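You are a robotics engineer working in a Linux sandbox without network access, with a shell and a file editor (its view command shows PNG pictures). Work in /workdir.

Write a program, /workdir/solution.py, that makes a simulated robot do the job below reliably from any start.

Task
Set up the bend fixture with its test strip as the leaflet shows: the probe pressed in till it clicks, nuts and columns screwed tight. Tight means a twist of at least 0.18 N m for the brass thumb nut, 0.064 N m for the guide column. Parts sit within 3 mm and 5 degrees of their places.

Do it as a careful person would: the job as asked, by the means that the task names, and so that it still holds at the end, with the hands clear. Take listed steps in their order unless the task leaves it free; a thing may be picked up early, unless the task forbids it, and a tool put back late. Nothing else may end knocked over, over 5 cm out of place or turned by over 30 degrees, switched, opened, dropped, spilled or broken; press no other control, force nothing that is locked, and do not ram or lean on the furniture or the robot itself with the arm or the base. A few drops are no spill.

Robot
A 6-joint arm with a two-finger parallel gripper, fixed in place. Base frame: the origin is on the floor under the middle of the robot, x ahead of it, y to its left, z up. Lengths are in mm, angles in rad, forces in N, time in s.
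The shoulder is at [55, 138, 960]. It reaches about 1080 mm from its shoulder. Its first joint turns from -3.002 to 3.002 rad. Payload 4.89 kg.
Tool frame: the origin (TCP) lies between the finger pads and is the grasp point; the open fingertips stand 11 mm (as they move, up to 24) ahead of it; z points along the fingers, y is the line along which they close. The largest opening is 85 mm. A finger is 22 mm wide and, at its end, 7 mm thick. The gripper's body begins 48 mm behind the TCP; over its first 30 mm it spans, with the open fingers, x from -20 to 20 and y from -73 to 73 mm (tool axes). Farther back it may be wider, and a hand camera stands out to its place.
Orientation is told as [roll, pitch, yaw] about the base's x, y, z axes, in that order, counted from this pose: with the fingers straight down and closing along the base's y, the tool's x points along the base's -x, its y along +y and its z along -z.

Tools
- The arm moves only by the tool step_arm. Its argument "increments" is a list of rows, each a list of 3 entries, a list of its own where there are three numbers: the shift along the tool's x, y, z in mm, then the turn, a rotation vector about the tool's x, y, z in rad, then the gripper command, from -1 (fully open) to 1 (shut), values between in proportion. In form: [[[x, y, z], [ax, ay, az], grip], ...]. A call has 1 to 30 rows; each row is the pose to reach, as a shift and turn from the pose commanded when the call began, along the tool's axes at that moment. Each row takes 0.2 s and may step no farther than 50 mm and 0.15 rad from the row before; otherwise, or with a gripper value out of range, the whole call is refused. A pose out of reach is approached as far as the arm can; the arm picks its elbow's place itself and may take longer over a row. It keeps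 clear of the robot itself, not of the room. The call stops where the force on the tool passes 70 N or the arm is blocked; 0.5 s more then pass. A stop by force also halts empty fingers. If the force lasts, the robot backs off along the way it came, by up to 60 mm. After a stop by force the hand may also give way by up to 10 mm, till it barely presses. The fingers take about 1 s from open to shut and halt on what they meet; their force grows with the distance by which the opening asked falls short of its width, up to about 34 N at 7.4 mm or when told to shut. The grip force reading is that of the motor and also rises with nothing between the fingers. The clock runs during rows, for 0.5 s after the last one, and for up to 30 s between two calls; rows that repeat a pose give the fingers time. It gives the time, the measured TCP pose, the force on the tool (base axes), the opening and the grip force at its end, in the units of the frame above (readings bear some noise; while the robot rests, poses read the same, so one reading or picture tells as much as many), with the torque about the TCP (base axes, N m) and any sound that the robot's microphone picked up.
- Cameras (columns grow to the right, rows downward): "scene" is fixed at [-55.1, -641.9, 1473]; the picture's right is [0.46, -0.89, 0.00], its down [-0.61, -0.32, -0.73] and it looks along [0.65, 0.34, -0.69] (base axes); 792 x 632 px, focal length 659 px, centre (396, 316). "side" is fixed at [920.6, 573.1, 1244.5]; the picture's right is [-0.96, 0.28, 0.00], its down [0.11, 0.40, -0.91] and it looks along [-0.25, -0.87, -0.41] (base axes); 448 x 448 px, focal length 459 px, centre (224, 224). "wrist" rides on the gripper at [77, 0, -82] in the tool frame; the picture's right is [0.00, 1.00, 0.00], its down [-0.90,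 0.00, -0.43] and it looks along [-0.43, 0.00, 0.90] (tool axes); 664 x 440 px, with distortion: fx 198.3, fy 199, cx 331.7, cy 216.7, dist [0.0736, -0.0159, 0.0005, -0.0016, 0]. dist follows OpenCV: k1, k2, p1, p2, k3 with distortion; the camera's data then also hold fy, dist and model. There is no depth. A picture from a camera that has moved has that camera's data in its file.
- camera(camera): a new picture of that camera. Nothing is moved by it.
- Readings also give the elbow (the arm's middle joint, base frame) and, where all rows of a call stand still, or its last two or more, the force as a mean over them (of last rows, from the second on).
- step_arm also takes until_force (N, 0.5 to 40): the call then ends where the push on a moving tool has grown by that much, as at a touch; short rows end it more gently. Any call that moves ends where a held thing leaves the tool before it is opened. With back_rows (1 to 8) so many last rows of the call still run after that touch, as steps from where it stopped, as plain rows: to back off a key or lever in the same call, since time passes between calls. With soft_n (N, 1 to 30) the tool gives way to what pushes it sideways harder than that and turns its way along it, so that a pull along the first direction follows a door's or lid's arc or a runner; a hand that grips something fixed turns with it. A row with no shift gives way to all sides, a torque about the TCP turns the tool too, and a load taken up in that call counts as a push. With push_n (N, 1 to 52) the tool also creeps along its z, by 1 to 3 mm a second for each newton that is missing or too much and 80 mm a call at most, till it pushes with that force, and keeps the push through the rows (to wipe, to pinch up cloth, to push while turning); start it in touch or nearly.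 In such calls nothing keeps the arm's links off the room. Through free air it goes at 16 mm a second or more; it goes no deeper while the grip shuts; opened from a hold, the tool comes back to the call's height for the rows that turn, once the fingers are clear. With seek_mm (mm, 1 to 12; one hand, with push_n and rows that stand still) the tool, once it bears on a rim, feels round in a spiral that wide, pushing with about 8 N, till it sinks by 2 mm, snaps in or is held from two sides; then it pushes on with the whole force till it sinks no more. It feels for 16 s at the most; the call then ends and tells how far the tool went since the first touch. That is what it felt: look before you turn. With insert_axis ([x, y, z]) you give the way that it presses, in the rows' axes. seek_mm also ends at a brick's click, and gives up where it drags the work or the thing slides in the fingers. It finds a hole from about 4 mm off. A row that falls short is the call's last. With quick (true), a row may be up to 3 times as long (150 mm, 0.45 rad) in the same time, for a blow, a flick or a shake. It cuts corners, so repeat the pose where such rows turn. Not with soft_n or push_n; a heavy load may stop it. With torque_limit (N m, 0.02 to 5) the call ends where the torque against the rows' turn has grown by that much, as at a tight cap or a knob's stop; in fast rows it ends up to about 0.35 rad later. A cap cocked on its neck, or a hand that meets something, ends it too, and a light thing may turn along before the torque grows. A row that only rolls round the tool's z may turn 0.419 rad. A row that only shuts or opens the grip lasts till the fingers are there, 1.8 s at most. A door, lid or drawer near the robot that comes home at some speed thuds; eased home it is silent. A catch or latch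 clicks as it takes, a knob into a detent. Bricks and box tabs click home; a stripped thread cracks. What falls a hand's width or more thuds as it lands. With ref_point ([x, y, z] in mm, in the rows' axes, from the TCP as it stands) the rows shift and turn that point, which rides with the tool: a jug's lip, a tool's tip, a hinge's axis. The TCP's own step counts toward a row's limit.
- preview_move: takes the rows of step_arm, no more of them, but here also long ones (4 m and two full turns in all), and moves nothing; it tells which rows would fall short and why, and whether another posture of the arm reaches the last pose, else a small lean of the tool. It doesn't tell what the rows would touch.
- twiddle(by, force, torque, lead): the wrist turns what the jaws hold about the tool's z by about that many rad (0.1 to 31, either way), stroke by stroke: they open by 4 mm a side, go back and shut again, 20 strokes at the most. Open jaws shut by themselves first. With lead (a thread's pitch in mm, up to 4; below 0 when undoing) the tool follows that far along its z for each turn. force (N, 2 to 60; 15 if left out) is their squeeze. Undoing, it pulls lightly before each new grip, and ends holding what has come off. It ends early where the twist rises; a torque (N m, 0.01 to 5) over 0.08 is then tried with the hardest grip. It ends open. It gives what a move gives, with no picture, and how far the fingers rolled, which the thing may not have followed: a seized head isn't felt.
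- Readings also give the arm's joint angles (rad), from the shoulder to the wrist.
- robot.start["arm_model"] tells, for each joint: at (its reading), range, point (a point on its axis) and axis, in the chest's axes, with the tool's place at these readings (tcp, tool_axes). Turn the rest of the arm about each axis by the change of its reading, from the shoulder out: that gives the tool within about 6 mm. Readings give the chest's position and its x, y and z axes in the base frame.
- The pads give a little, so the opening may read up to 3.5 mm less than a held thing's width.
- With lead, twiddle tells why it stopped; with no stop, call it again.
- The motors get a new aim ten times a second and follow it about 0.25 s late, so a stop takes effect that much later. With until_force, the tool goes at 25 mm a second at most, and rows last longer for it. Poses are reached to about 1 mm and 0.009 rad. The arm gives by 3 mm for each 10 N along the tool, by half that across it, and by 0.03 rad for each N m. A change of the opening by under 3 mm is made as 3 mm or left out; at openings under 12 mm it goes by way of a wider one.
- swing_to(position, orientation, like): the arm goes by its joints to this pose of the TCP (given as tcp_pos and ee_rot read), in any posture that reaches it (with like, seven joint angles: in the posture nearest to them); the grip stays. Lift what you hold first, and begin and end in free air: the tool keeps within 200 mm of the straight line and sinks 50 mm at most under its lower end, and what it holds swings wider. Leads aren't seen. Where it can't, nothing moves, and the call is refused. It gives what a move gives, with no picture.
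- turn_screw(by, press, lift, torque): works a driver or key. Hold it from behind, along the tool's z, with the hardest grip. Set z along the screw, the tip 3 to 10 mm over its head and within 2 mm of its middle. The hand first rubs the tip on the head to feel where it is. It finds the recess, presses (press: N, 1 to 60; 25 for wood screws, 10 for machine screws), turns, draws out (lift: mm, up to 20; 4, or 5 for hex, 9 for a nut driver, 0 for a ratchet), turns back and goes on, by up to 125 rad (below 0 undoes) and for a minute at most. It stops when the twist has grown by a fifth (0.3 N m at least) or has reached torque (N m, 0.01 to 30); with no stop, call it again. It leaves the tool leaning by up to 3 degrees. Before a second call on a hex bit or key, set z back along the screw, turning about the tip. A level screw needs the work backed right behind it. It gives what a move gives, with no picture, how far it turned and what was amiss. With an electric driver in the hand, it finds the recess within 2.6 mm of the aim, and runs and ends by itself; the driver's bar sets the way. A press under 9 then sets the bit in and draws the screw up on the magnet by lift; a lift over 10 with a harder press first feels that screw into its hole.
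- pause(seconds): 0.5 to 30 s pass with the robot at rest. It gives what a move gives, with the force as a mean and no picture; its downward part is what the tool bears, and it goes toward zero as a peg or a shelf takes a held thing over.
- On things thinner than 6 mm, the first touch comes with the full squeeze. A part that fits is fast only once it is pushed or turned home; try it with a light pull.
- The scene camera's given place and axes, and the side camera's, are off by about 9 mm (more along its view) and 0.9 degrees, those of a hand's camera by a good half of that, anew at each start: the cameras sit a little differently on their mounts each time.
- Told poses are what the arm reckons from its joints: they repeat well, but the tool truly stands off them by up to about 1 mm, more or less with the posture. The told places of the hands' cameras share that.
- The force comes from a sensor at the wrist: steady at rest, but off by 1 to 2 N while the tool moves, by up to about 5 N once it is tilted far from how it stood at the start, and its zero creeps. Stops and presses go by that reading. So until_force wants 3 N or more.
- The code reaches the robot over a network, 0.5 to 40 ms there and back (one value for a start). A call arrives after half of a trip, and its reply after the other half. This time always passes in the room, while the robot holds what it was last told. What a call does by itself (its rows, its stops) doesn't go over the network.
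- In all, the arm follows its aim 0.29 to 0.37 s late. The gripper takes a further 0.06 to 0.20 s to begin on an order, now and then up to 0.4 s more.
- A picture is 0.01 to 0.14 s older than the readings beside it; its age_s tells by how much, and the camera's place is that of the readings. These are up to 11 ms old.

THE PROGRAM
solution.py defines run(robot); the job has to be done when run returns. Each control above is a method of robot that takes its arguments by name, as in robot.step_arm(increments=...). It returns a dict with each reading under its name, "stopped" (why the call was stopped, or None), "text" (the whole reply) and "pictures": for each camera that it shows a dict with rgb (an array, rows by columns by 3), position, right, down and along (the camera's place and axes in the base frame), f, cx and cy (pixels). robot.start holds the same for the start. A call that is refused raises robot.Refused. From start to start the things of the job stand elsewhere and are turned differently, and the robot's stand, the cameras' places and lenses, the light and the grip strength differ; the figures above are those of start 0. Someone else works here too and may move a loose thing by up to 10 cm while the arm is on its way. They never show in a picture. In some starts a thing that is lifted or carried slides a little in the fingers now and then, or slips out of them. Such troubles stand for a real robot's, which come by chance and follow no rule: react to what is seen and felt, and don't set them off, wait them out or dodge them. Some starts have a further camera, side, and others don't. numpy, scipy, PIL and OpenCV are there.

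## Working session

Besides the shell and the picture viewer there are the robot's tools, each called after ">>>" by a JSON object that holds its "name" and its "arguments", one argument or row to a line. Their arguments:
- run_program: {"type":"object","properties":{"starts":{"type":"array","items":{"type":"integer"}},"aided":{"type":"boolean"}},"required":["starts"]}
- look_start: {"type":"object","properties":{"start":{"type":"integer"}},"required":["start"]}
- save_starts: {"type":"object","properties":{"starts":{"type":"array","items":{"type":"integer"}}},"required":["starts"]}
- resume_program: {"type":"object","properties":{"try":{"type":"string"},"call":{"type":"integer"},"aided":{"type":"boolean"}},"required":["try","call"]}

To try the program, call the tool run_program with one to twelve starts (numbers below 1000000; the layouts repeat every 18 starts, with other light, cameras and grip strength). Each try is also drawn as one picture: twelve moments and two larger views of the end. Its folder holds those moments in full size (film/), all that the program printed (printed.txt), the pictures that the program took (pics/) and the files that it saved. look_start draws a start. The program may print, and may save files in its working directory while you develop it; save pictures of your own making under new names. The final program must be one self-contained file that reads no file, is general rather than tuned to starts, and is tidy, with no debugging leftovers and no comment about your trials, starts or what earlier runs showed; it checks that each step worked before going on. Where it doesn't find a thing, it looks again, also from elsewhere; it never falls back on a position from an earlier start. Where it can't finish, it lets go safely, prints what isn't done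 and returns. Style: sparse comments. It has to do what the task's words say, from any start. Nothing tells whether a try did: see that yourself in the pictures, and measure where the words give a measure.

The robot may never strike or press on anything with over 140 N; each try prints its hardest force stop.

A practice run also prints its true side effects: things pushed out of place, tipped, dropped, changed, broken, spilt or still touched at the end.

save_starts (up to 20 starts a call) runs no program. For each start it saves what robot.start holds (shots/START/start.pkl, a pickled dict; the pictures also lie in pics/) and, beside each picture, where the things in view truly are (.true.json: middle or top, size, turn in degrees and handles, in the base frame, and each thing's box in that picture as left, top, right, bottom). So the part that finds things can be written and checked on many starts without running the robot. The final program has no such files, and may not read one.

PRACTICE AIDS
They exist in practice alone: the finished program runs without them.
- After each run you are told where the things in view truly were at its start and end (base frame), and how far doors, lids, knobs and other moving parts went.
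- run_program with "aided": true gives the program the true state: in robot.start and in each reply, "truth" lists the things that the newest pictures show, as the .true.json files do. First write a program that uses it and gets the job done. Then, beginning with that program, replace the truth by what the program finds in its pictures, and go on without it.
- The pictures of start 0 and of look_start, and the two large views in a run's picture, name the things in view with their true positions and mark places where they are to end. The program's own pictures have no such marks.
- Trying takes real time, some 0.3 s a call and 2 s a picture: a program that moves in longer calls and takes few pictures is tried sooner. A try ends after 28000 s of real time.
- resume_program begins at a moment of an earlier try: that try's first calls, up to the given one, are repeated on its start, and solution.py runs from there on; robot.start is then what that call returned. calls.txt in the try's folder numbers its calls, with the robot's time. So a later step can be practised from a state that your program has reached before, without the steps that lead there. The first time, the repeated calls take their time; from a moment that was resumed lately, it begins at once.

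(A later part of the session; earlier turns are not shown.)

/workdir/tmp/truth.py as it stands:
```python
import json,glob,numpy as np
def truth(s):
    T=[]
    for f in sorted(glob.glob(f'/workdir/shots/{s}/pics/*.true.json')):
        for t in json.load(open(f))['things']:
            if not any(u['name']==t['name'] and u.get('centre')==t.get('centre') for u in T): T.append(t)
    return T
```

```bash
cd /workdir; cat src/f_world.py src/g_plan.py
```

```text
# ---------------------------------------------------------------- the bench

DBG = []  #D
FLAT = (20, 20, 1e-3, 1e-5, 1e-5, 0.5)
SEATED = (20, 20, 0.3, 0.01, 0.01, 0.5)
FITTED = (2, 2, 1, 0.02, 0.02, 0.05)
SLIDING = (0.05, 0.05, 5, 0.001, 0.001, 0.001)


class Thing:
    def __init__(self, shape, T, kind=None, in_holder=False):
        self.shape, self.pose, self.kind = shape, T, kind
        self.in_holder, self.placed, self.upset = in_holder, False, False

    @property
    def middle(self):
        return apply(self.pose, self.shape.centre)


class Relief:
    """The heights of things above the table, one cell a millimetre."""
    LO, HI = np.array([-750, -400]), np.array([750, 500])

    def __init__(self, frame, things, under=None):
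        self.local = inv(frame)
        heights = np.zeros((self.HI - self.LO)[::-1], np.float32) if under is None else under.maps[0].copy()
        for thing in things:
            T = self.local @ thing.pose
            corners = apply(T, thing.shape.corners)[:, :2]
            lo, hi = np.clip([corners.min(0) - 1, corners.max(0) + 2], self.LO, self.HI).astype(int)
            (i, j), (k, m) = lo - self.LO, hi - self.LO
            if k > i and m > j:
                top = thing.shape.top(apply(inv(T), grid(lo, hi, 1)), T[2, :3])
                heights[j:m, i:k] = np.maximum(heights[j:m, i:k], top)
        self.maps = {0: heights}

    def room(self, P, margin=0):
        """The height of points above everything within the margin around them."""
        if margin not in self.maps:
            form = cv2.MORPH_ELLIPSE if margin < 8 else cv2.MORPH_RECT
            change = cv2.dilate if margin > 0 else cv2.erode
            self.maps[margin] = change(self.maps[0], cv2.getStructuringElement(form, (2 * abs(margin) + 1,) * 2))
        Q = apply(self.local, P)
        cell = np.clip(Q[..., :2] - self.LO + 0.5, 0, self.HI - self.LO - 1).astype(int)
        return Q[..., 2] - self.maps[margin][cell[..., 1], cell[..., 0]]

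    def settle(self, shape, T):
        """The pose in which a shape comes to rest when let down from T."""
        P = apply(T, shape.points)
        middle = P[:len(shape.skin)].mean(0)
        P = P[P[:, 2] < middle[2] + 1]
        slopes = grid((-0.32, -0.32), (0.33, 0.33), 0.02).reshape(-1, 3)
        lifts = (slopes @ (middle - P).T - self.room(P, -1)).max(1)
        k = np.argmin(lifts + np.linalg.norm(slopes, axis=1))
        return raised(turned(T, np.cross(slopes[k], Z), middle), lifts[k])


def stamp(layer, shape, colour, T, step):
    """How much better a top view matches inside than around the shape, for every shift of pose T."""
    P = apply(T, shape.skin[:, :3])
    top = (shape.skin[:, 3:6] @ T[2, :3] > 0.6) & (shape.skin[:, 6] == colour)
    top = P[top & ~shape.hides(shape.skin[:, :3], 1e4 * T[2, :3])]
    n = int(shape.radius / step) + 4
    cells = grid((-n, -n), (n + 1, n + 1), 1)[..., :2] * step
    gap, nearest = cKDTree(top[:, :2]).query(cells)
    beside = cKDTree(P[:, :2]).query(cells)[0]
    inside, around = gap < 0.72 * shape.step, (beside > shape.step) & (beside < shape.step + 2.2 * step)
    kernel = inside / max(inside.sum(), 1) - around / around.sum()
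    levels = np.round(top[nearest, 2] / 5) * 5
    return sum(cv2.filter2D(layer(level), -1, kernel * (levels == level)) for level in np.unique(levels[kernel != 0]))


def peaks(layer, shape, colour, poses, cells, count):
    """The best matches as (score, pose), with up to three turns for each place."""
    step = cells[0, 1, 0] - cells[0, 0, 0]
    scores = np.array([stamp(layer, shape, colour, T, step) for T in poses])
    size = (len(poses) // 8 * 2 + 1, *(int(0.5 * shape.radius / step) * 2 + 1,) * 2)
    best = np.argwhere((scores == ndimage.maximum_filter(scores, size, mode="wrap")) & (scores > 0.08))
    found = []
    for k, i, j in sorted(best, key=lambda index: -scores[tuple(index)]):
        if sum(np.linalg.norm(apply(T, shape.centre)[:2] - cells[i, j, :2]) < shape.radius for _, T in found) < 3:
            found.append((scores[k, i, j], shifted(poses[k], cells[i, j])))
        if len(found) == count:
            break
    return found


def find_bed(view, middle, size, heights):
    """The bed's likeliest pose in one picture, as a dark slab at one of these heights, and its support."""
    light = view.rgb[..., 0]
    cells = grid(middle[:2] - size, middle[:2] + size, 6)
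    guesses = []
    for height in heights:
        uv = view.project(cells + (height + BED_TOP) * Z)
        top, seen = view.at(light, uv), view.at(view.free, uv)
        around = ndimage.grey_closing(ndimage.median_filter(top * seen, 5), 33)
        dark = np.where(seen, np.clip(4.4 - 5 * top / (around + 1), 0, 1), 0.3)
        guesses += peaks(lambda _: dark, BED, BLACK, spins(36)[:18], cells + height * Z, 5)
    guesses.sort(key=lambda guess: -guess[0])
    fits = [fit(BED, T, [view], (10, 8, 6, 4, 3, 2, 1.5), (60, 60, 60, 1e-5, 1e-5, 0.5)) for _, T in guesses]
    return best([(edge_support(BED, T, [view]), T) for T in fits] + [(0, None)])


class Bench:
    """What is known of the table. Its frame lies under the bed, with y leading away from the robot."""

    def __init__(self, frame):
        self.frame = frame
        self.bed = Thing(BED, frame)
        self.leaflet = Thing(LEAFLET, frame @ pose((0, 186, 6), rot(1.055 * X)))
        self.boards, self.holders, self.parts = [], [], []
        self.ground = Relief(frame, [self.bed, self.leaflet, Thing(UNCHARTED, frame)])
        self.letdowns = []
        self.outline = self.white = None

    def relief(self, without=()):
        return Relief(self.frame, [part for part in self.parts if part not in without], self.ground)

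    def others(self, *without):
        things = [self.bed, self.leaflet] + self.holders + self.parts
        return [(thing.shape, thing.pose) for thing in things if thing not in without]

    def inland(self, cells):
        """How far places in the bench's frame lie from the table's edge."""
        return np.minimum(cells[..., :2] - self.outline[0], self.outline[1] - cells[..., :2]).min(-1)

    def layers(self, views, cells):
        """A function that tells how well the views agree on a colour at a height over the cells."""
        local = inv(self.leaflet.pose)
        behind = apply(local @ self.frame, cells).reshape(-1, 3)
        shown = [~LEAFLET.hides(behind, apply(local, view.eye), 2).reshape(cells.shape[:2]) for view in views]

        @functools.cache
        def samples(level):
            P = apply(self.frame, cells + level * Z)
            pixels = [view.project(P) for view in views]
            weights = np.multiply(shown, [view.at(view.free, uv) * (300 ** 2 / ((P - view.eye) ** 2).sum(-1)) ** 2
                                          for view, uv in zip(views, pixels)])
            colours = [view.at(view.colours(self.white), uv) for view, uv in zip(views, pixels)]
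            return np.array(colours), (weights / (sum(weights) + 0.05)).astype(np.float32)

        @functools.cache
        def layer(colour, level):
            colours, weights = samples(level)
            return ((colours >> colour & 1) * weights).sum(0)
        return layer

    def chart(self, views):
        """Finds the table's outline, the leaflet, the kit boards and the parts in their holders."""
        self.white = table_white(views, self.frame)
        cells = grid(Relief.LO, Relief.HI, 3)
        layer = self.layers(views, cells)
        bare = layer(TABLE, 0) + layer(GREEN, 0) > 0.5
        inner = (abs(cells[..., 0]) > 220) & (abs(cells[..., 0]) < 560), abs(cells[..., 1]) < 190
        self.outline = np.array([Relief.LO, Relief.HI], float)
        for axis, band in enumerate(inner[::-1]):
            along = cells[..., axis].mean(axis)
            off = along[(bare & band).sum(axis) < 0.55 * band.sum(axis)]
            beyond = (420, 180)[axis]
            self.outline[:, axis] = off[off < -beyond].max(initial=along[0]), off[off > beyond].min(initial=along[-1])

        near = closest(views, self.leaflet.pose[:3, 3], 8, seen=False)
        tries = [fit(LEAFLET, shifted(self.leaflet.pose, self.frame[:3, :3] @ (x, y, 0)), near, (8, 6, 4, 3, 2), FLAT)
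                 for x in range(-45, 46, 15) for y in (-15, 0, 15)]
        self.leaflet.pose = max(tries, key=lambda T: edge_support(LEAFLET, T, near))

        seats, self.boards, self.holders = [], [], []
        self.parts = [part for part in self.parts if part.placed]
        for side in (-1, 1):
            green = layer(GREEN, 5) * (side * cells[..., 0] > 0)
            for _, T in peaks(lambda _: green, BOARD, GREEN, spins(48)[np.arange(-12, 12)], cells, 1):
                T = self.frame @ T
                T = fit(BOARD, T, closest(views, T[:3, 3], 6), (8, 6, 4, 3, 2, 1.5), FLAT)
                self.boards.append(Thing(BOARD, T))
                self.holders.append(Thing(holders_shape(side), T))
                seats += [(KINDS[name], T @ pose((side * x, y, z))) for name, (x, y, z) in HOLDERS.items()]
        self.ground = Relief(self.frame, [self.bed, self.leaflet] + self.boards + self.holders)
        for kind, T in seats:
            near = closest(views, T[:3, 3], 4)
            found = fit(kind.shape, T, near, (3, 2, 1.5, 1), FLAT, self.others())
            if self.score(kind, found, near, self.others()) > SURE and apart(T, found)[0] < 5:
                self.parts.append(Thing(kind.shape, found, kind, in_holder=True))

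    def register(self, view, held=()):
        """Ties a view to the bed. Gives the bed's shift as the arm reckons it in that posture."""
        seen = fit(BED_FACE, self.frame, [view], (3, 2, 1.5, 1, 1), (2, 2, 1, 1e-5, 1e-5, 0.01),
                   self.others(self.bed) + list(held))
        view.pose = self.frame @ inv(seen) @ view.pose
        return seen @ inv(self.frame)

    def score(self, kind, T, views, others):
        """How well the views bear out a part at this pose, from 0 to 1. A place where it was not to be had counts less."""
        colour = colour_support(kind.shape, T, views, self.white, others)
        doubt = sum(name == kind.name and np.linalg.norm(apply(T, kind.shape.centre) - point) < 6
                    for name, point in self.letdowns)
        return edge_support(kind.shape, T, views, others) * min(1.0, 0.2 + 1.2 * colour) * 0.75 ** doubt

    def refine(self, kind, T, views, others, relief):
        """Fits a part, as resting on what is known unless the views speak against it. Gives score and pose."""
        shape = kind.shape
        free = fit(shape, T, views, others=others)
        up = max(np.vstack([kind.ups @ S[:3, :3] for S in kind.same]), key=lambda u: u @ free[2, :3])
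        if kind.round and abs(up[2]) < 0.5:
            up = unit(free[2, :3] * (1, 1, 0))
        level = turned(free, swing(free[:3, :3] @ up, Z), apply(free, shape.centre))
        resting = fit(shape, relief.settle(shape, level), views, (3, 2, 1.5, 1), FLAT, others)
        sunk = -np.percentile(relief.room(apply(free, shape.skin[:, :3])), 1)
        doubt = 0.05 + 0.03 * max(0, abs(sunk) - 1.5)
        return best([(self.score(kind, resting, views, others), resting),
                     (self.score(kind, free, views, others) - doubt, free)])

    def review(self, part, views):
        """Fits a loose part anew. Gives its score, and the best one of a pose that it might be mistaken for."""
        kind, others = part.kind, self.others(part)
        if part.in_holder:
            part.pose = fit(kind.shape, part.pose, views, slack=SEATED, others=others)
            return self.score(kind, part.pose, views, others), 0
        relief = self.relief([other for other in self.parts if not other.placed])
        fits = [self.refine(kind, part.pose @ T, views, others, relief) for T in kind.lookalikes]
        score, T = self.refine(kind, slid_lengthwise(kind.shape, best(fits)[1], views, others), views, others, relief)
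        score, part.pose = best(fits + [(score - 0.04, T)])
        return score, max([rival for rival, T in fits if kind.miss(T, part.pose)[1] > 0.5], default=0)

    def search(self, names, views, compared=(), last=None):
        """Looks for loose parts, on the whole table or around one's last pose, by colour and by what has changed."""
        cells = grid((-660, -260), (660, 360), 3)
        if last is not None:
            middle = apply(inv(self.frame), last[:3, 3])[:2]
            cells = grid(middle - 180, middle + 180, 2.5)
        known = self.relief([part for part in self.parts if not part.placed])
        cells[..., 2] = ndimage.median_filter(-known.room(apply(self.frame, cells)), 9)
        layer, changes = self.layers(views, cells), self.layers(compared, cells)
        for kind in (kind for name, kind in KINDS.items() for _ in range(names.count(name))):
            steel = kind.colour in (STEEL, BLACK)
            alike = [self.leaflet] + [self.bed] * steel + self.holders * (kind.name in ("roller", "washer"))
            cover = Relief(self.frame, alike + [part for part in self.parts if steel or not part.placed])
            vacant = (cover.room(apply(self.frame, cells * (1, 1, 0)), 2) > -1) & (cells[..., 1] > self.outline[0, 1])
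            signs = [lambda level: layer(kind.colour, level) * vacant]
            signs += [functools.partial(changes, CHANGED)] * bool(compared)
            guesses = [(0.3 * (match - 0.6) - 0.03 * (i > 0), known.settle(kind.shape, self.frame @ T))
                       for sign in signs for i, up in enumerate(kind.ups)
                       for match, T in peaks(sign, kind.shape, kind.colour, kind.rests(up, 24), cells, 4 if i else 10)]
            fits = []
            for bonus, T in guesses + [(0, last)] * (last is not None):
                score, T = self.refine(kind, T, closest(views, apply(T, kind.shape.centre), 4), self.others(), known)
                DBG.append((kind.name, bonus, score, T))  #D
                if score + bonus > SURE and not self.taken(kind.shape, T):
                    fits.append((score + bonus, T))
            if fits:
                part = Thing(kind.shape, best(fits)[1], kind)
                self.review(part, closest(views, part.middle, 4))
                self.parts.append(part)

    def taken(self, shape, T):
        P = apply(T, shape.skin[:, :3] - 1.2 * shape.skin[:, 3:6])
        return any(np.mean(part.shape.distance(apply(inv(part.pose), P)) < 0) > 0.12 for part in self.parts)

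    def missing(self):
        wanted = collections.Counter(step.name for step in STEPS)
        return list((wanted - collections.Counter(part.kind.name for part in self.parts)).elements())


# ---------------------------------------------------------------- planning

STEEPEST = 0.97
# Spare opening, margin around the fingers, and what it costs to make do with so little.
ROOM = ((4, 0, 3.2), (7, 1, 1.4), (10, 2, 0.5), (14, 3, 0.0))

Grasps = collections.namedtuple("Grasps", "poses widths costs")
Stance = collections.namedtuple("Stance", "part tool width opening")
Move = collections.namedtuple("Move", "cost take leave final")


@functools.cache
def grasps_of(kind):
    """Tool poses in a part's own frame; those that cover more of a patch cost less."""
    found, seen = [], set()
    for axis, width, lo, hi, cost in kind.grips:
        patch = np.array(list(itertools.product(*(np.unique(np.linspace(a, b, 9)) for a, b in zip(lo, hi)))))
        for y, pitch in itertools.product((axis, -axis), np.arange(48) * PI / 24):
            z = rot(pitch * y) @ np.roll(axis, 1)
            middle = pose(patch.mean(0), np.c_[np.cross(y, z), y, z])
            if kind.key(middle) in seen:
                continue
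            seen.add(kind.key(middle))
            across, _, along = apply(inv(middle), patch).T
            depths = np.r_[along.max() + np.array([8, 5, 2.5, 0.4]), along.max() * np.array([0.8, 0.5, 0.25, 0])]
            for aside, depth in itertools.product((0, -4, 4, -8, 8), np.unique(depths.round(1))):
                borne = np.mean(np.clip((depth - along + 1) / 3, 0, 1) * np.clip((12 - abs(across - aside)) / 3, 0, 1))
                G = middle @ pose((aside, 0, depth - reach(width)))
                hand = hand_shape(round(width) + 3)
                if borne > 0.35 and hand.distance(apply(inv(G), kind.shape.points[::5])).min() > 0.5:
                    found.append((G, width, cost + 3 * (1 - borne) + 0.07 * abs(aside) + 0.02 * abs(depth - 6.5)))
    return Grasps(*map(np.array, zip(*found)))


class Site:
    """The ways in which the hand can hold a part at one pose. Room is checked only when a way is asked for."""

    def __init__(self, planner, kind, T, relief, grasps, final=False):
        self.relief, self.grasps, self.drop = relief, grasps, 1.2 * final
        self.parts = T @ kind.same
        self.tools = self.parts[:, None] @ grasps.poses
        downward = self.tools[..., 2, 2] < -np.cos(STEEPEST)
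        tools, kinematics = self.tools[downward], planner.kinematics
        q, links = kinematics.solve(tools)
        able = kinematics.able(tools) & kinematics.able(raised(tools, 70)) & (relief.room(links, 50).min(-1) > 60)
        cost = 3 * (1 + tools[:, 2, 2]) + 2 * abs(tools[:, 2, 1]) + 0.04 * abs(q[:, 5]) + 2 * (0.55 - q[:, 2]).clip(0)
        cost += 0.6 * final * (tools[:, 2, 2] > -0.999)
        for failed in planner.failures:
            cost += (np.linalg.norm((tools - failed)[:, :3, 3], axis=1) < 25) * (dot(tools[:, :3, 1], failed[:3, 1]) > 0.9)
        self.cost = np.full(downward.shape, np.inf)
        self.cost[downward] = np.where(able, cost, np.inf)
        self.least, self.stances = self.cost.min(0), {}

    def stance(self, g):
        if g not in self.stances:
            width, live = round(self.grasps.widths[g]), np.flatnonzero(np.isfinite(self.cost[:, g]))
            self.least[g], self.stances[g] = np.inf, None
            for spare, margin, extra in ROOM:
                shut, wide = hand_shape(width), hand_shape(width + spare)
                for points, around, under in ((shut.fingers, margin, 0.7 - self.drop), (wide.fingers, margin, -self.drop),
                                              (wide.body, 3 + 3 * margin, 2 + 2 * margin)):
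                    live = live[self.relief.room(apply_each(self.tools[live, g], points), around).min(-1) > under]
                if not len(live):
                    break
                s = live[self.cost[live, g].argmin()]
                if self.cost[s, g] + extra < self.least[g]:
                    self.least[g] = self.cost[s, g] + extra
                    self.stances[g] = Stance(self.parts[s], self.tools[s, g], self.grasps.widths[g], width + spare)
        return self.stances[g]


def cheapest(*sites):
    """The cost of the best grasp that serves at all these sites, and its stance at each."""
    while True:
        total = sites[0].grasps.costs + sum(site.least for site in sites)
        g = total.argmin()
        unchecked = [site for site in sites if g not in site.stances]
        if not unchecked or np.isinf(total[g]):
            return total[g], *(site.stances.get(g) for site in sites)
        unchecked[0].stance(g)


class Planner:
    def __init__(self, kinematics, bench):
        self.kinematics, self.bench = kinematics, bench
        self.failures = []

    def clear(self, poses, points, relief, floor=0):
        P = apply_each(np.array(poses), points)
        return (P[..., 2].min() > self.bench.frame[2, 3] + floor and relief.room(P, 16).min() > 15
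                and relief.room(self.kinematics.solve(poses)[1], 55).min() > 65)

    def route(self, A, B, points):
        """The lowest way from A to B on which these points of the tool's frame touch nothing."""
        relief, path = self.bench.relief(), self.kinematics.path
        floor = 42 if np.linalg.norm((A - B)[:2, 3]) > 100 else 0
        for height in min(A[2, 3], B[2, 3]) + np.arange(0, 400, 12):
            a, b = (raised(T, max(0, height - T[2, 3])) for T in (A, B))
            if self.clear(self.kinematics.drawn_in([a] + path(a, b)), points, relief, floor):
                climb, descent = path(A, a) * int(height > A[2, 3]), path(b, B) * int(height > B[2, 3])
                return self.kinematics.drawn_in(climb + path(a, b) + descent)
        raise Trouble("there is no free way for the arm")

    def lookout(self, point, distance, now, points, facing=None):
        """A tool pose from which the camera sees the point past the fingers."""
        over = np.cross(unit((point - self.kinematics.base) * (1, 1, 0)), Z)
        options = np.array(list(itertools.product((0, 0.2, 0.4, 0.6), np.arange(12) * PI / 6, (0, 30, 60, 100, 160))))
        turns = [rot(tilt * over) @ rot((heading(-now[:3, 0]) + yaw) * Z) @ DOWN for tilt, yaw, _ in options]
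        poses = np.array([pose(point - R @ (CAMERA[:3, 3] + (distance + extra) * SIGHT), R)
                          for R, extra in zip(turns, options[:, 2])])
        if facing is None:
            roll = self.kinematics.solve(poses)[0][:, 5] - self.kinematics.solve(now)[0][5]
        else:
            roll = wrap(heading(poses[:, :3, 0]) - facing)
        cost = 1.5 * options[:, 0] + options[:, 2] / 80 + 0.4 * abs(roll)
        relief, able = self.bench.relief(), self.kinematics.able(poses)
        return next((poses[i] for i in np.argsort(cost) if able[i] and self.clear([poses[i]], points, relief)), None)

    def free_spot(self, shape, without=()):
        """A free and handy piece of the table."""
        cells, relief = grid((-540, -210), (540, 160), 4), self.bench.relief(without)
        P = apply(self.bench.frame, cells)
        free = ndimage.distance_transform_edt((relief.room(P, 2) > -0.5) & (self.bench.inland(cells) > 15)) * 4
        awkward = (abs(np.linalg.norm((P - self.kinematics.base)[..., :2], axis=-1) - 650) - 70).clip(0)
        merit = np.minimum(free, shape.radius + 45) - 0.03 * np.linalg.norm(cells, axis=-1) - 0.15 * awkward
        return P.reshape(-1, 3)[merit.argmax()]

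    def stops(self, part, relief, grasps):
        """Sites for setting a part down on the table."""
        kind, spot = part.kind, self.free_spot(part.shape, [part])
        return [Site(self, kind, shifted(T, spot), relief, grasps)
                for up in kind.ups[:kind.stable] for T in kind.rests(up, 8)]

    def move(self, part, goal, without=()):
        """The next move of a part: to its goal, or to the table for a better grasp. No goal means out of the way."""
        kind, grasps, relief = part.kind, grasps_of(part.kind), self.bench.relief([part, *without])
        start = Site(self, kind, part.pose, relief, grasps)
        if goal is None:
            return Move(*min((cheapest(start, stop) for stop in self.stops(part, relief, grasps)), key=first), False)
        end = Site(self, kind, goal, relief, grasps, final=True)
        link = functools.cache(cheapest)
        move = Move(*link(start, end), True)
        stops = self.stops(part, relief, grasps) if move.cost > 4 else []
        for count in (1, 2):
            for via in itertools.permutations(stops, count) if move.cost > 4 * count else ():
                cost = 2 * count
                for a, b in zip((via[-1], start, *via), (end, *via)):
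                    cost += link(a, b)[0] if cost < move.cost else 0
                if cost < move.cost:
                    move = Move(cost, *link(start, via[0])[1:], False)
        return move
```

```bash
cd /workdir; cat src/h_job.py src/y_log.py tmp/inj.py
```

```text
# ---------------------------------------------------------------- the job

class Fitter:
    def __init__(self, robot):
        self.robot, self.arm = robot, Arm(robot)
        self.bench = self.planner = None
        self.held = self.hold = self.shown = self.lifted = None
        self.fitted, self.overview, self.latest = {}, [], []
        self.mishaps = collections.Counter()

    # Moving and looking

    def outline(self):
        """Points of the hand and its load, in the tool's frame."""
        widths = {round(self.arm.width)} | (set() if self.held else {round(self.arm.opening)})
        load = [apply(self.hold, self.held.shape.points)] if self.held else []
        return np.vstack([hand_shape(width).points for width in widths] + load)

    def go(self, T):
        self.arm.aim = self.arm.pose
        way = self.planner.route(self.arm.aim, T, self.outline())
        if not self.arm.rows([*way, way[-1]]):
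            raise Trouble("the arm was stopped on its way")

    def look_at(self, point, distance, facing=None):
        T = self.planner.lookout(point, distance, self.arm.pose, self.outline(), facing)
        if T is None:
            return []
        self.go(T)
        return [self.arm.look()]

    def look_round(self, point, distance, radius, count):
        R = rot((heading(self.arm.pose[:3, 3] - point) + 0.5) * Z)
        return [view for way in ring(count) for view in self.look_at(point + radius * R @ way, distance)]

    def sightings(self):
        """Guesses at the bed's pose: from the fixed cameras first, then from the wrist, high up."""
        start = self.arm.pose
        middle, heights = np.array([600, -100]), range(680, 830, 35)
        for camera in sorted(set(self.robot.start["pictures"]) - {"wrist"}):
            yield find_bed(View(self.robot.start["pictures"][camera]), middle, 650, heights)
        for angle in (-0.6, -1.1, 0, 0.6):
            T = turned(start, angle * Z, self.arm.kinematics.base)
            self.arm.line(raised(self.arm.aim, T[2, 3] - self.arm.aim[2, 3]))
            self.arm.rows(self.arm.kinematics.path(self.arm.aim, T))
            yield find_bed(self.arm.look(), T[:3, 3], 450, heights)

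    def adopt(self, bed):
        if bed[:2, 1] @ bed[:2, 3] < 0:
            bed = bed @ turn(PI * Z)
        self.bench = Bench(bed)
        self.planner = Planner(self.arm.kinematics, self.bench)
        return bed

    def find_bench(self):
        """Finds the bed, and on it the wrist camera's true mount."""
        arm = self.arm
        for support, bed in self.sightings():
            if support < SURE:
                continue
            bed = self.adopt(bed)
            arm.opening = 0
            self.go(bed @ pose((0, -20, 230), rot(PI / 2 * Z) @ DOWN))
            views = [arm.look()]
            support, bed = find_bed(views[0], bed[:3, 3], 250, bed[2, 3] + np.array([-25, 0, 25]))
            if support < SURE:
                continue
            bed = self.adopt(bed)
            for yaw, tilt in ((0, 0.45), (-1.57, 0), (-2.3, 0), (0, 0), (0, -0.45), (1.57, 0), (2.3, 0)):
                R = rot((PI / 2 + yaw) * Z) @ DOWN @ rot(tilt * X)
                self.go(bed @ pose(BED_TOP * Z - R @ (10, 0, 90), R))
                views.append(arm.look())
            mount, bed = calibrate(views, bed, np.eye(4), (16, 12, 9, 6, 4, 3, 2, 1.5, 1, 1))
            note("mount", mount[:3, 3], np.degrees(rotvec(mount)), bed[:3, 3], edge_support(BED_FACE, bed, views))  #D
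            if edge_support(BED_FACE, bed, views) > 0.4:
                arm.mount = mount
                self.adopt(bed)
                return
        raise Trouble("the bed was not found")

    def survey(self):
        """Looks over the whole table and finds the parts that are not yet fitted."""
        bench, views = self.bench, []
        self.arm.opening = 0
        tag("survey")  #D
        jitter = np.random.default_rng(len(self.arm.offsets)).uniform(-25, 25, 2) * (bench.white is not None)
        for x, y in [(x, -105) for x in range(480, -481, -160)] + [(x, 105) for x in range(-560, 561, 160)]:
            views += self.look_at(apply(bench.frame, (*jitter + (x, y), 0)), 265, heading(-bench.frame[:3, 0]))
        self.overview = self.overview or views
        bench.chart(views)
        bench.search(bench.missing(), views)
        note("survey", len(views), "missing", bench.missing())  #D

    def inspect(self, part):
        """Close views of a loose part. If it is gone, there are none, and it is sought nearby."""
        bench = self.bench
        tag("inspect " + part.kind.name)  #D
        views = self.look_round(part.middle, 165, 45, 2)
        was = part.pose  #D
        score, rival = bench.review(part, views)
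        note("inspect", part.kind.name, round(score, 2), round(rival, 2), miss(part, was))  #D
        if SURE < score < rival + 0.08:
            views += self.look_round(part.middle, 135, 20, 3)
            score, rival = bench.review(part, views)
            note("inspect more", part.kind.name, round(score, 2), round(rival, 2), miss(part, was))  #D
        if score > (0.55 if part.upset else SURE):
            return views
        bench.parts.remove(part)
        tag("seek " + part.kind.name, part=part.pose)  #D
        views += self.look_round(part.middle, 210, 90, 4)
        compared = [self.look_again(old) for old in closest(self.overview + self.latest, part.middle, 3)]
        bench.search([part.kind.name], views + compared, compared, part.pose)
        return []

    def look_again(self, old):
        self.arm.opening = min(85.0, old.width)
        self.go(old.tool)
        REC.extra["old"] = old.told  #D
        view = self.arm.look()
        view.compare(old, self.bench.frame, self.bench.white)
        return view

    def source(self, name, goal):
        """A loose part of this kind, with fresh close views of it."""
        surveys = 0
        for _ in range(6):
            loose = [part for part in self.bench.parts if part.kind.name == name and not part.placed]
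            if loose:
                part = min(loose, key=lambda part: np.linalg.norm(part.middle - goal[:3, 3]))
                if views := self.inspect(part):
                    return part, views
            elif surveys < 2:
                surveys += 1
                self.survey()
        raise Trouble(f"no {name} was found")

    # Handling

    def pick(self, part, take, views):
        """Grips a part and lifts it free."""
        arm, bench = self.arm, self.bench
        grasp, part.upset = inv(part.pose) @ take.tool, True
        top = apply(part.pose, part.shape.corners)[:, 2].max()
        height = np.clip(top + 12 - apply(take.tool, hand_shape(take.opening).fingers)[:, 2].min(), 30, 70)
        back = height * unit(Z - take.tool[2, 1] * take.tool[:3, 1])
        arm.opening = take.opening
        tag("pick " + part.kind.name, part=part.pose)  #D
        self.go(shifted(take.tool, back))
        view, was = arm.look(), part.pose
        before = edge_support(part.shape, was, views, bench.others(part))
        part.pose = fit(part.shape, was, views + [view], (3, 2, 1.5, 1), SEATED, bench.others(part))
        now = edge_support(part.shape, part.pose, [view], bench.others(part))
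        note("hover", round(before, 2), round(now, 2), miss(part, was))  #D
        if now < 0.45 * before:
            raise Trouble(f"the {part.kind.name} is no longer where it was")
        tool = part.pose @ grasp
        arm.creep(shifted(tool, back - 6 * Z))
        if not arm.line(tool, 4, until_force=8) and apart(arm.pose, tool)[0] > 2:
            self.planner.failures.append(tool)
            raise Trouble(f"the fingers met something by the {part.kind.name}")
        if apply(tool, hand_shape(round(take.width)).fingers)[:, 2].min() > top - 3.2:
            # Only the very tips get at it: they have to stay down, and a hard squeeze would shoot it out.
            arm.touch(tool)
            width = arm.grip(take.width - 4, push_n=6)
        else:
            width = arm.grip(take.width - 8.5)
        tag("grip " + part.kind.name, part=part.pose)  #D
        view = arm.look()
        note("width", width, "off", (inv(tool) @ arm.pose)[:3, 3])  #D
        if abs(width - take.width) > 3:
            self.planner.failures.append(tool)
            bench.letdowns.append((part.kind.name, part.middle))
            arm.grip(max(take.opening, min(85.0, width + 6)))
            raise Trouble(f"the fingers did not close on the {part.kind.name} as they should")
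        hold = inv(arm.pose) @ tool @ inv(take.tool) @ take.part
        self.held, self.hold = part, shifted(hold, -(inv(arm.pose) @ tool)[1, 3] * Y)
        self.shown, self.lifted = inv(view.tool) @ self.in_hand(view, view.tool @ self.hold), arm.pose[2, :3]
        bench.parts.remove(part)
        part.in_holder, arm.loaded = False, True
        if not self.lift():
            raise Trouble(f"the {part.kind.name} did not come along")

    def depth(self, T):
        """How far the held part has to rise from this pose to be free."""
        return max(0.0, -self.bench.relief().room(apply(T, self.held.shape.points), 6).min())

    def lift(self):
        return self.arm.line(raised(self.arm.aim, min(70, self.depth(self.arm.pose @ self.hold) + 12)), 6)

    def in_hand(self, view, T):
        """Fits the held part as it can shift and swing between the pads."""
        slack = (2, 0.3, 2, 0.003, 0.1, 0.003)
        return fit(self.held.shape, T, [view], (6, 4, 3, 2, 1.5, 1), slack, axes=view.tool[:3, :3])

    def check_hold(self, view, bumped):
        """Follows a part that has slid down in the fingers or, less likely unless it was bumped, has swung."""
        shape, T = self.held.shape, view.tool @ self.shown
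        tries = [(0, T)]
        for up, slide in itertools.product((Z, view.tool[:3, :3] @ self.lifted), (0, 4, 8, 12, 16)):
            slid = fit(shape, shifted(T, -slide * up), [view], slack=SLIDING, axes=rot(swing(Z, up)))
            tries.append((0.06 + 0.006 * apart(T, slid)[0], slid))
        doubt, slid = max(tries, key=lambda entry: edge_support(shape, entry[1], [view]) - entry[0])
        for angle in (0, -0.15, 0.15, -0.3, 0.3):
            swung = self.in_hand(view, turned(slid, angle * view.tool[:3, 1], apply(view.tool, 12 * Z)))
            tries.append((doubt + (0.06 if bumped else 0.22) + 0.2 * abs(angle), swung))
        _, seen = max(tries, key=lambda entry: edge_support(shape, entry[1], [view]) - entry[0])
        shown = inv(view.tool) @ seen
        note("hold", round(edge_support(shape, seen, [view]), 2), round(edge_support(shape, seen, [view]) - edge_support(shape, T, [view]), 2), apply(shown - self.shown, shape.centre), np.degrees(rotvec(shown @ inv(self.shown))[1]).round(1))  #D
        self.hold, self.shown = shown @ inv(self.shown) @ self.hold, shown

    def bring(self, target, on_bed, bumped=False):
        """Carries the held part to just above a pose; gives the tool's pose when it is there."""
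        arm, depth = self.arm, self.depth(target)
        self.go(raised(target, depth + 18) @ inv(self.hold))
        tag("bring " + self.held.kind.name, hold=self.hold, target=target)  #D
        view = arm.look()
        self.check_hold(view, bumped)
        if on_bed:
            drift = self.bench.register(view, [(self.held.shape, view.tool @ self.hold)])
            note("drift", (drift @ target - target)[:3, 3])  #D
            target = drift @ target
        tool = target @ inv(self.hold)
        arm.creep(raised(tool, depth + 5))
        return tool

    def seat(self, tool, seek):
        """Lowers the held part till the tool is at this pose. True if it got there."""
        arm = self.arm
        left = arm.touch(tool)
        note("touch", round(left, 1))  #D
        if left > 2.5:
            left = arm.touch(tool)
            note("touch", round(left, 1))  #D
        for force in (8, 8, 20):
            if left > 2.5:
                left = arm.push(tool, force, seek)
                note("seek", round(left, 1))  #D
        return left <= 2.5

    def press(self, tool, seek):
        """Presses the held probe in. True once it has clicked."""
        arm, clicks = self.arm, self.arm.clicks
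        arm.touch(tool)
        left = arm.push(tool, 10 * seek - 2, 3)
        note("press", round(left, 1))  #D
        if arm.clicks == clicks:
            left = arm.touch(tool, min(40, 11 * seek))
            note("plain press", round(left, 1))  #D
        return arm.clicks > clicks

    def insert(self, leave):
        """Puts the held part in and lets go. Gives the pose at which it is left, as the arm reckons it."""
        name = self.held.kind.name
        for seek in (3, 4, 5):
            tool = self.bring(leave.part, True, bumped=seek > 3)
            if self.press(tool, seek) if name == "probe" else self.seat(tool, seek):
                self.release(leave.opening)
                return tool @ self.hold
            self.lift()
        raise Trouble(f"the {name} did not go in")

    def set_down(self, T, opening):
        left = self.arm.touch(self.bring(T, False))
        note("set down", round(left, 1))  #D
        self.held.upset = abs(left) > 3
        self.release(opening)
        self.rise()

    def release(self, opening):
        part = self.held
        part.pose, self.held = self.arm.pose @ self.hold, None
        self.bench.parts.append(part)
        self.arm.grip(opening)

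    def rise(self):
        self.arm.line(raised(self.arm.aim, 32), 8)

    def screw(self, kind, start):
        """Screws a part that stands at the start of its thread down tight."""
        arm = self.arm
        _, width, lo, _, _ = kind.grips[0]

        def grip_pose(height):
            R = rot(heading(-arm.pose[:3, 0]) * Z) @ DOWN
            return pose(apply(start, lo) + (height + reach(width) + 0.5) * Z, R)

        shift, angle = apart(arm.pose, grip_pose(0))
        if shift > 20 or angle > 0.05:
            self.rise()
            arm.opening = width + 14
            self.go(grip_pose(35))
            arm.creep(grip_pose(28))
            if not arm.line(grip_pose(3), 2, until_force=8):
                raise Trouble(f"the {kind.name} does not stand straight")
        for i in range(5):
            arm.creep(grip_pose(-min(2.5 * i, LET_GO[kind.name])))
            if arm.twiddle(TORQUES[kind.name]):
                return
        raise Trouble(f"the {kind.name} did not get tight")

    def verify(self, part, step):
        """Looks whether a part is in its place, and where the parts that carry others now are."""
        bench, kind, goal = self.bench, part.kind, self.goal(step)
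        tag("verify " + kind.name, target=goal)  #D
        part.pose = goal
        views = self.look_round(part.middle, 150, 45, 2)
        for view in views:
            bench.register(view)
        others = bench.others(part)
        seen = fit(part.shape, goal, views, slack=FITTED, others=others)
        slack = 3
        if kind.name == "strip":
            # It has play enough to lie nearly 3 mm off, so it is worth laying again.
            seen = fit(part.shape, slid_lengthwise(part.shape, seen, views, others), views, slack=FITTED, others=others)
            slack = 1.9 if self.mishaps[step.key] < 4 else 3
        score, (shift, angle) = bench.score(kind, seen, views, others), kind.miss(seen, goal)
        note("verify", kind.name, round(score, 2), apply(inv(bench.frame) @ (seen - goal), part.shape.centre), np.degrees(angle).round(1))  #D
        for each in [part] + [other for (name, _), other in self.fitted.items() if name in ("block", "head")]:
            if np.linalg.norm(each.middle - part.middle) < 60:
                each.pose = fit(each.shape, each.pose, views, (3, 2, 1.5, 1), FLAT, bench.others(each))
        # A steel washer on a steel block hardly shows.
        return score > (0.1 if kind.name == "washer" else 0.4) and shift < slack and angle < 0.075

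    def make_room(self, part, goal):
        """Moves away a loose part that keeps the fingers from this one."""
        near = [other for other in self.bench.parts if other is not part and not other.placed
                and np.linalg.norm(other.middle - part.middle) < other.shape.radius + part.shape.radius + 40]
        for other in sorted(near, key=lambda other: other.in_holder):
            if np.isfinite(self.planner.move(part, goal, [other]).cost) and (views := self.inspect(other)):
                move = self.planner.move(other, None)
                if np.isfinite(move.cost):
                    self.pick(other, move.take, views)
                    return self.set_down(move.leave.part, move.leave.opening)
        self.bench.letdowns.append((part.kind.name, part.middle))
        raise Trouble(f"there is no way to grasp the {part.kind.name}")

    def fetch(self, name, goal):
        """Takes a part to a pose, by way of the table if it needs another grasp.

        Gives the part and where it was left, or None for that if it was seen to be there already.
        """
        for _ in range(6):
            part, views = self.source(name, goal)
            offset, angle = part.middle - apply(goal, part.shape.centre), part.kind.miss(part.pose, goal)[1]
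            if name not in ("probe", "strip") and np.hypot(*offset[:2]) < 2 and offset[2] < 2 and angle < 0.07:
                return part, None
            move = self.planner.move(part, goal)
            if np.isinf(move.cost):
                self.make_room(part, goal)
                continue
            note("move", round(move.cost, 1), move.final, tilt(move.take.tool), tilt(move.leave.tool), move.take.opening)  #D
            self.pick(part, move.take, views)
            if move.final:
                return part, self.insert(move.leave)
            self.set_down(move.leave.part, move.leave.opening)
        raise Trouble(f"the {name} could not be turned the right way")

    def goal(self, step):
        return (self.fitted[step.parent, step.side].pose if step.parent else self.bench.frame) @ step.place

    def fit_part(self, step):
        start = raised(self.goal(step), LET_GO[step.name])
        part, left_at = self.fetch(step.name, start)
        if step.name in TORQUES:
            self.screw(part.kind, start if left_at is None else left_at)
        self.rise()
        if not self.verify(part, step) and left_at is not None:
            raise Trouble(f"the {step.name} is not in its place")
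        part.placed, self.fitted[step.key] = True, part

    def audit(self):
        """Checks the parts that sit loosely on the fixture and can still be got at."""
        for step in STEPS:
            part, cover = self.fitted.get(step.key), COVERS.get(step.name)
            if part and step.name in COVERS and cover not in self.fitted and not self.verify(part, step):
                print(f"The {step.name} has been moved from its place.")
                part.placed = False
                del self.fitted[step.key]

    def recover(self):
        """Gets the hand empty and clear after a mishap."""
        arm, part = self.arm, self.held
        arm.aim = arm.pose
        if arm.loaded:
            self.lift()
            T = arm.pose @ self.hold
            T = shifted(T, self.planner.free_spot(part.shape) - apply(T, part.shape.centre))
            T = raised(T, self.bench.frame[2, 3] - apply(T, part.shape.corners)[:, 2].min())
            return self.set_down(T, arm.width + 14)
        if part:
            self.held = None
            part.pose = self.bench.relief().settle(part.shape, arm.pose @ self.hold)
            self.bench.parts.append(part)
        self.rise()

    def left(self):
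        return [step for step in STEPS if step.key not in self.fitted]

    def work(self):
        self.find_bench()
        self.survey()
        shaken = False
        while self.left():
            step = self.left()[0]
            note("== STEP", step.name, step.side)  #D
            try:
                if shaken:
                    self.recover()
                self.fit_part(step)
                if shaken:
                    self.audit()
                tag("overview")  #D
                self.latest, shaken = self.look_round(apply(self.bench.frame, 30 * Z), 200, 60, 2), False
            except Trouble as trouble:
                self.mishaps[step.key] += 1
                if self.mishaps[step.key] > 7:
                    raise
                print(f"Trying again: {trouble}.")
                shaken = True
        self.go(self.bench.frame @ pose((0, -80, 300), rot(PI / 2 * Z) @ DOWN))


def run(robot):
    fitter = Fitter(robot)
    try:
        fitter.work()
        print("The bend fixture is set up.")
    except (Trouble, robot.Refused) as trouble:
        print(f"Stopped: {trouble}. Not fitted: {', '.join(step.name for step in fitter.left())}.")
        with contextlib.suppress(Trouble, robot.Refused):
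            fitter.recover()


import pickle, time, traceback
np.set_printoptions(suppress=True, linewidth=200, precision=2)
KIND={'bend fixture bed':'bed','support block':'block','thick washer':'washer','support roller':'roller','stop pin':'pin','bronze bush':'bush','brass test strip':'strip','loading head':'head','load pad':'pad','deflection probe':'probe','brass thumb nut':'nut','guide column':'column'}
class Rec:
    def __init__(s,r): s.r=r; s.start=r.start; s.Refused=r.Refused; s.log=[]; s.last=r.start; s.tag='cal'; s.extra={}; s.n=0; s.lines=[]; s.F=None
    def __getattr__(s,name):
        def f(**kw):
            out=getattr(s.r,name)(**kw); s.n+=1
            if name=='camera':
                c=dict(out['pictures'][kw['camera']]); c.update(s.extra); c.update(tag=s.tag,n=s.n,cam=kw['camera'],read={k:v for k,v in s.last.items() if k not in('pictures','truth')},truth=out.get('truth'))
                c['png']=cv2.imencode('.png',c.pop('rgb'))[1]
                B=s.F.bench; c['mount']=s.F.arm.mount
                if B: c['bench']=dict(frame=B.frame,leaflet=B.leaflet.pose,boards=[b.pose for b in B.boards],white=B.white,outline=B.outline,parts=[(p.kind.name,p.pose,p.in_holder,p.placed) for p in B.parts])
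                s.log.append(c)
            elif name!='preview_move':
                s.last=out
                o={k:v for k,v in kw.items() if k not in('increments','insert_axis')}
                extra=[l for l in out['text'].split('\n') if l.split(':')[0] not in('t','tcp_pos','ee_rot','force','mean force','wrist_torque','grip_width','gripper_force','joint angles','elbow','chest position','chest axes','stops so far') and not l.startswith('joints allow')]
                if extra or name=='twiddle' or 'push_n' in o or np.linalg.norm(out['force'])>9: s.lines.append(f"      #{s.n} t{out['t']} {name} {o} p{out['tcp_pos']} F{out.get('mean force',out['force'])} M{out['wrist_torque']} w{out['grip_width']} "+' | '.join(extra).replace('; the commanded pose is now the measured one',''))
            return out
        return f
def note(*a): REC.lines.append(f"{REC.n} t{REC.last['t']:.0f} "+' '.join(str(x) for x in a))
def tag(t,**kw): REC.tag=t; REC.extra=kw
def miss(part,T): d,a=part.kind.miss(part.pose,T); return f'{d:.1f}mm {np.degrees(a):.1f}deg'
def tilt(T): return round(float(np.degrees(np.arccos(min(1,-T[2,2])))))
_print=print
def print(*a): note('!!',*a); _print(f"t{REC.last['t']:.0f}",*a)
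_run=run; _init=Fitter.__init__
def _i(s,r): _init(s,r); r.F=s
Fitter.__init__=_i
def run(robot):
    global REC
    REC=Rec(robot)
    try: _run(REC)
    except Exception: print(traceback.format_exc()[-700:])
    finally:
        pickle.dump(REC.log,open('log.pkl','wb')); open('notes.txt','w').write('\n'.join(REC.lines)+'\n')

# practice drops: the hand is opened once for some parts at a random moment
RNG=np.random.default_rng()
_pick=Fitter.pick; _rows=Arm.rows; DROP=dict(left=None,done=set())
P_DROP=0.55
def pick(s,part,take,views):
    DROP['left']=None; _pick(s,part,take,views)
    k=s.left()[0].key
    if k not in DROP['done']:
        DROP['done'].add(k)
        if RNG.random()<P_DROP: DROP['left']=RNG.choice([0,0,0,0,1,3]); DROP['name']=k[0]
def rows(s,poses,**o):
    if s.loaded and DROP['left'] is not None:
        if DROP['left']==0:
            DROP['left']=None; poses=list(poses); k=int(RNG.random()**0.6*len(poses)) if 'until_force' not in o else RNG.integers(0,4)
            g=lambda w:float(np.clip(1-w/42.5,-1,1)); steps=[inv(s.aim)@T for T in (poses+poses[-1:]*3)[:k+3]]
            s.read(s.robot.step_arm(increments=[[T[:3,3].tolist(),rotvec(T).tolist(),g(s.opening+(15 if i>=k else 0))] for i,T in enumerate(steps)]))
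            s.aim=s.aim@steps[-1]; s.loaded=False; _rows(s,[s.aim]); note('DROP',DROP['name'],k,len(poses),apply(inv(REC.F.bench.frame),s.pose[:3,3]).round())
            raise Trouble('drop '+DROP['name'])
        DROP['left']-=1
    return _rows(s,poses,**o)
Fitter.pick=pick; Arm.rows=rows
_fp=Fitter.fit_part; _sv=Fitter.survey
def fp(s,step):
    try: return _fp(s,step)
    except Trouble as t:
        if s.mishaps[step.key]>=4 or 'was found' in str(t):
            print('SKIP',step.name,t)
            if s.held: s.recover()
            p=Thing(KINDS[step.name].shape,s.goal(step),KINDS[step.name]); p.placed=True; s.fitted[step.key]=p; COVERS.pop(step.name,0)
            if step.name in('block','roller','strip','head'): s.mishaps[step.key]=9; raise
        else: raise
Fitter.fit_part=fp
_pr=print
def print(*a): note('!!',*a) if str(a[0]).startswith('Trying') else _pr(*a)
```

```bash
cd /workdir; cat tmp/dev.py; cat tmp/nt.sh; cat tmp/chk.py; for s in 54 56 57 58 60 62 63 64 66 68 70 71; do echo $s $(ls runs/016_start$s | tr '\n' ' '); done
```

```text
import sys,os,glob,time; sys.path.insert(0,'/workdir/tmp')
from u import *
from truth import truth
for f in sorted(glob.glob('/workdir/src/[a-w]_*.py')): exec(compile(open(f).read(),f,'exec'))
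np.set_printoptions(suppress=True,linewidth=200,precision=2)
KIND={'bend fixture bed':'bed','support block':'block','thick washer':'washer','support roller':'roller','stop pin':'pin','bronze bush':'bush','brass test strip':'strip','loading head':'head','load pad':'pad','deflection probe':'probe','brass thumb nut':'nut','guide column':'column'}
SHAPES={k:v.shape for k,v in KINDS.items()};SHAPES['bed']=BED
def cal(s):
    m=np.load(f'/workdir/tmp/cal{s}.npy'); return pose(m[:3],rot(m[3:6])),pose(m[10:13]-[0,0,20],rot(m[15]*Z))
def mkview(c,mount):
    v=View(c,mount,c['read']['grip_width']) if c.get('cam','wrist')=='wrist' else View(c); v.tag=c['tag']; return v
def sviews(s,tags=('sur',)):
    return [mkview(c,cal(s)[0]) for c in logs(4 if s<3 else 5 if s<15 else 6,s) if c['tag'] in tags]
def tpose(t):
    k=KIND[t['name']];S=SHAPES[k];R=rot(np.radians(t['yaw'])*Z)
    if k=='roller': R=R@rot(PI/2*X)
    elif t['tilt']>170: R=R@rot(PI*X)
    return pose(t['centre'],R)@pose(-S.centre)
def over(v,items,centre,r,size=300,others=()):
    u=v.project(np.array([centre,centre+v.pose[:3,0]*r],float)); rp=max(8,int(abs(u[1,0]-u[0,0]))); k=size/(2*rp); o=u[0]-rp
    im=cv2.warpAffine(v.rgb,np.array([[k,0,-o[0]*k],[0,k,-o[1]*k]]),(size,size),flags=cv2.INTER_CUBIC).clip(0,255).astype(np.uint8)
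    for S,T in items:
        for q in (v.contour(S,T,others)[1]-o)*k: cv2.circle(im,(int(round(q[0]*4)),int(round(q[1]*4))),4,(255,0,255),-1,cv2.LINE_AA,2)
    return im
def whole(v,items,k=1.5):
    im=v.rgb.copy(); im[~v.free]=im[~v.free]*.8+[40,0,0]; im=cv2.resize(im.clip(0,255).astype(np.uint8),None,fx=k,fy=k,interpolation=cv2.INTER_CUBIC)
    for S,T in items:
        for q in (v.contour(S,T)[1]+.5)*k-.5: cv2.circle(im,(int(round(q[0]*4)),int(round(q[1]*4))),2,(255,0,255),-1,cv2.LINE_AA,2)
    return im
def L(run,s):
    l=logs(run,s)
    for c in l:
        if 'png' in c: c['rgb']=cv2.imdecode(c['png'],1)
    return l
def vw(c): return mkview(c,c['mount'])
def bench_at(c):
    b=c['bench'];B=Bench(b['frame']);B.leaflet.pose=b['leaflet'];B.white=b['white'];B.outline=b['outline']
    for side,T in zip((-1,1),b['boards']): B.boards.append(Thing(BOARD,T)); B.holders.append(Thing(holders_shape(side),T))
    B.ground=Relief(B.frame,[B.bed,B.leaflet]+B.boards+B.holders)
    for n,T,h,p in b['parts']: B.parts.append(Thing(KINDS[n].shape,T,KINDS[n],h)); B.parts[-1].placed=p
    return B
#!/bin/bash
# nt.sh RUN START from-time to-time [width]
awk -v a=$3 -v b=$4 '{t=$2; sub("t","",t); t+=0} t>=a && t<=b' /workdir/runs/$(printf %03d $1)_start$2/notes.txt | sed -E 's/^ +//; s/step_arm //; s/; the commanded pose now.*//; s/the force on the tool changed by as much as was asked/force/; s/the tool went since the first touch/went/; s/it sank and bears again, or is held from two sides/sank-or-held/; s/stopped in row/row/; s/ M\[[^]]*\]//; s/  +/ /g; s/'"'"'//g; s/, /,/g' | cut -c1-${5:-150}
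import sys,glob,pickle,numpy as np
np.set_printoptions(suppress=True,precision=1,linewidth=200)
KIND={'bend fixture bed':'bed','support block':'block','thick washer':'washer','support roller':'roller','stop pin':'pin','bronze bush':'bush','brass test strip':'strip','loading head':'head','load pad':'pad','deflection probe':'probe','brass thumb nut':'nut','guide column':'column'}
for d in sorted(glob.glob(f'/workdir/runs/{int(sys.argv[1]):03d}_*')):
    if len(sys.argv)>2 and d.split('start')[1] not in sys.argv[2:]: continue
    l=pickle.load(open(d+'/log.pkl','rb'))
    t=l[-1]['truth']; t=t if isinstance(t,list) else t['things']
    bed=[x for x in t if 'bed' in x['name']][0]; a=np.radians(bed['yaw']); R=np.array([[np.cos(a),-np.sin(a),0],[np.sin(a),np.cos(a),0],[0,0,1]])
    print(d, bed)
    print('; '.join(f"{KIND.get(x['name'],x['name'])} {(np.array(x['centre'])-bed['centre'])@R} {(x['yaw']-bed['yaw']+45)%90-45:.1f} {x['tilt']}" for x in t))
54 calls.txt film film.png log.pkl notes.txt pics printed.txt solution.py
56 calls.txt film film.png pics printed.txt solution.py
57 calls.txt film film.png log.pkl notes.txt pics printed.txt solution.py
58 calls.txt film film.png log.pkl notes.txt pics printed.txt solution.py
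60 calls.txt film film.png log.pkl notes.txt pics printed.txt solution.py
62 calls.txt film film.png log.pkl notes.txt pics printed.txt solution.py
63 calls.txt film film.png log.pkl notes.txt pics printed.txt solution.py
64 calls.txt film film.png log.pkl notes.txt pics printed.txt solution.py
66 calls.txt film film.png log.pkl notes.txt pics printed.txt solution.py
68 calls.txt film film.png log.pkl notes.txt pics printed.txt solution.py
70 calls.txt film film.png log.pkl notes.txt pics printed.txt solution.py
71 calls.txt film film.png log.pkl notes.txt pics printed.txt solution.py
```

```bash
cd /workdir; for s in 54 57 58 ; do echo "--- $s"; grep -E "DROP|!!" runs/016_start$s/notes.txt | grep -v "again: drop" | cut -c1-90 | sed 's/Trying again: //'; done
```

```text
--- 54
64 t122 DROP probe 1 2 [ -68. -135.   38.]
125 t214 DROP block 15 25 [138. -46.  90.]
187 t306 DROP block 27 42 [330.   7. 178.]
280 t447 DROP washer 3 15 [-97.  -0.  61.]
303 t472 !! there is no way to grasp the washer.
398 t614 !! the fingers did not close on the washer as they should.
424 t652 !! the washer is no longer where it was.
449 t684 !! SKIP washer the washer is no longer where it was
539 t1114 DROP roller 10 14 [45. -1. 92.]
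603 t1200 DROP roller 19 28 [ -78. -123.   78.]
675 t1293 DROP pin 2 20 [69. -0. 97.]
681 t1301 !! the arm was stopped on its way.
904 t1815 DROP head 20 23 [  1.   0. 160.]
948 t1887 !! the head is no longer where it was.
955 t1898 !! the head is no longer where it was.
962 t1909 !! the head is no longer where it was.
969 t1919 !! SKIP head the head is no longer where it was
969 t1919 !! Stopped: the head is no longer where it was. Not fitted: bush, bush, pad.
--- 57
115 t204 DROP block 11 17 [ 79. -26.  92.]
233 t389 DROP washer 9 10 [97.  1. 83.]
308 t488 DROP nut 0 20 [ 374. -129.  109.]
468 t1020 DROP pin 7 11 [ 71.  -1. 123.]
540 t1113 DROP pin 8 11 [-67.   4. 126.]
617 t1216 DROP strip 11 17 [-26.   6. 116.]
742 t1490 DROP column 4 19 [235. -16. 185.]
852 t1763 DROP bush 15 16 [  0.  48. 172.]
884 t1810 !! a part slipped from the fingers.
915 t1856 !! the fingers did not close on the bush as they should.
950 t1901 !! there is no way to grasp the bush.
1108 t2188 DROP bush 1 2 [  3. -62. 163.]
1196 t2333 DROP pad 8 24 [ 47. -37. 176.]
1270 t2460 !! The bend fixture is set up.
--- 58
61 t114 DROP probe 10 17 [ -9. -18.  87.]
122 t203 DROP block 18 26 [ 40. -18. 100.]
182 t283 DROP block 2 14 [-136.   75.   90.]
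302 t442 DROP nut 3 12 [97.  1. 71.]
327 t474 !! the nut is no longer where it was.
486 t1030 DROP roller 8 13 [45. -0. 94.]
550 t1111 DROP roller 8 11 [-45.   0.  92.]
641 t1225 DROP pin 2 20 [70.  0. 96.]
770 t1407 DROP strip 11 18 [-40.  10. 116.]
842 t1501 DROP column 14 19 [  0.  48. 165.]
871 t1539 !! there is no way to grasp the column.
900 t1580 !! there is no way to grasp the column.
1033 t1770 !! SKIP column no column was found
1081 t1833 DROP column 5 20 [-227.  -20.  184.]
1206 t2112 DROP head 19 22 [ -1.  -1. 157.]
1283 t2225 !! SKIP head no head was found
1283 t2225 !! Stopped: no head was found. Not fitted: bush, bush, pad.
```

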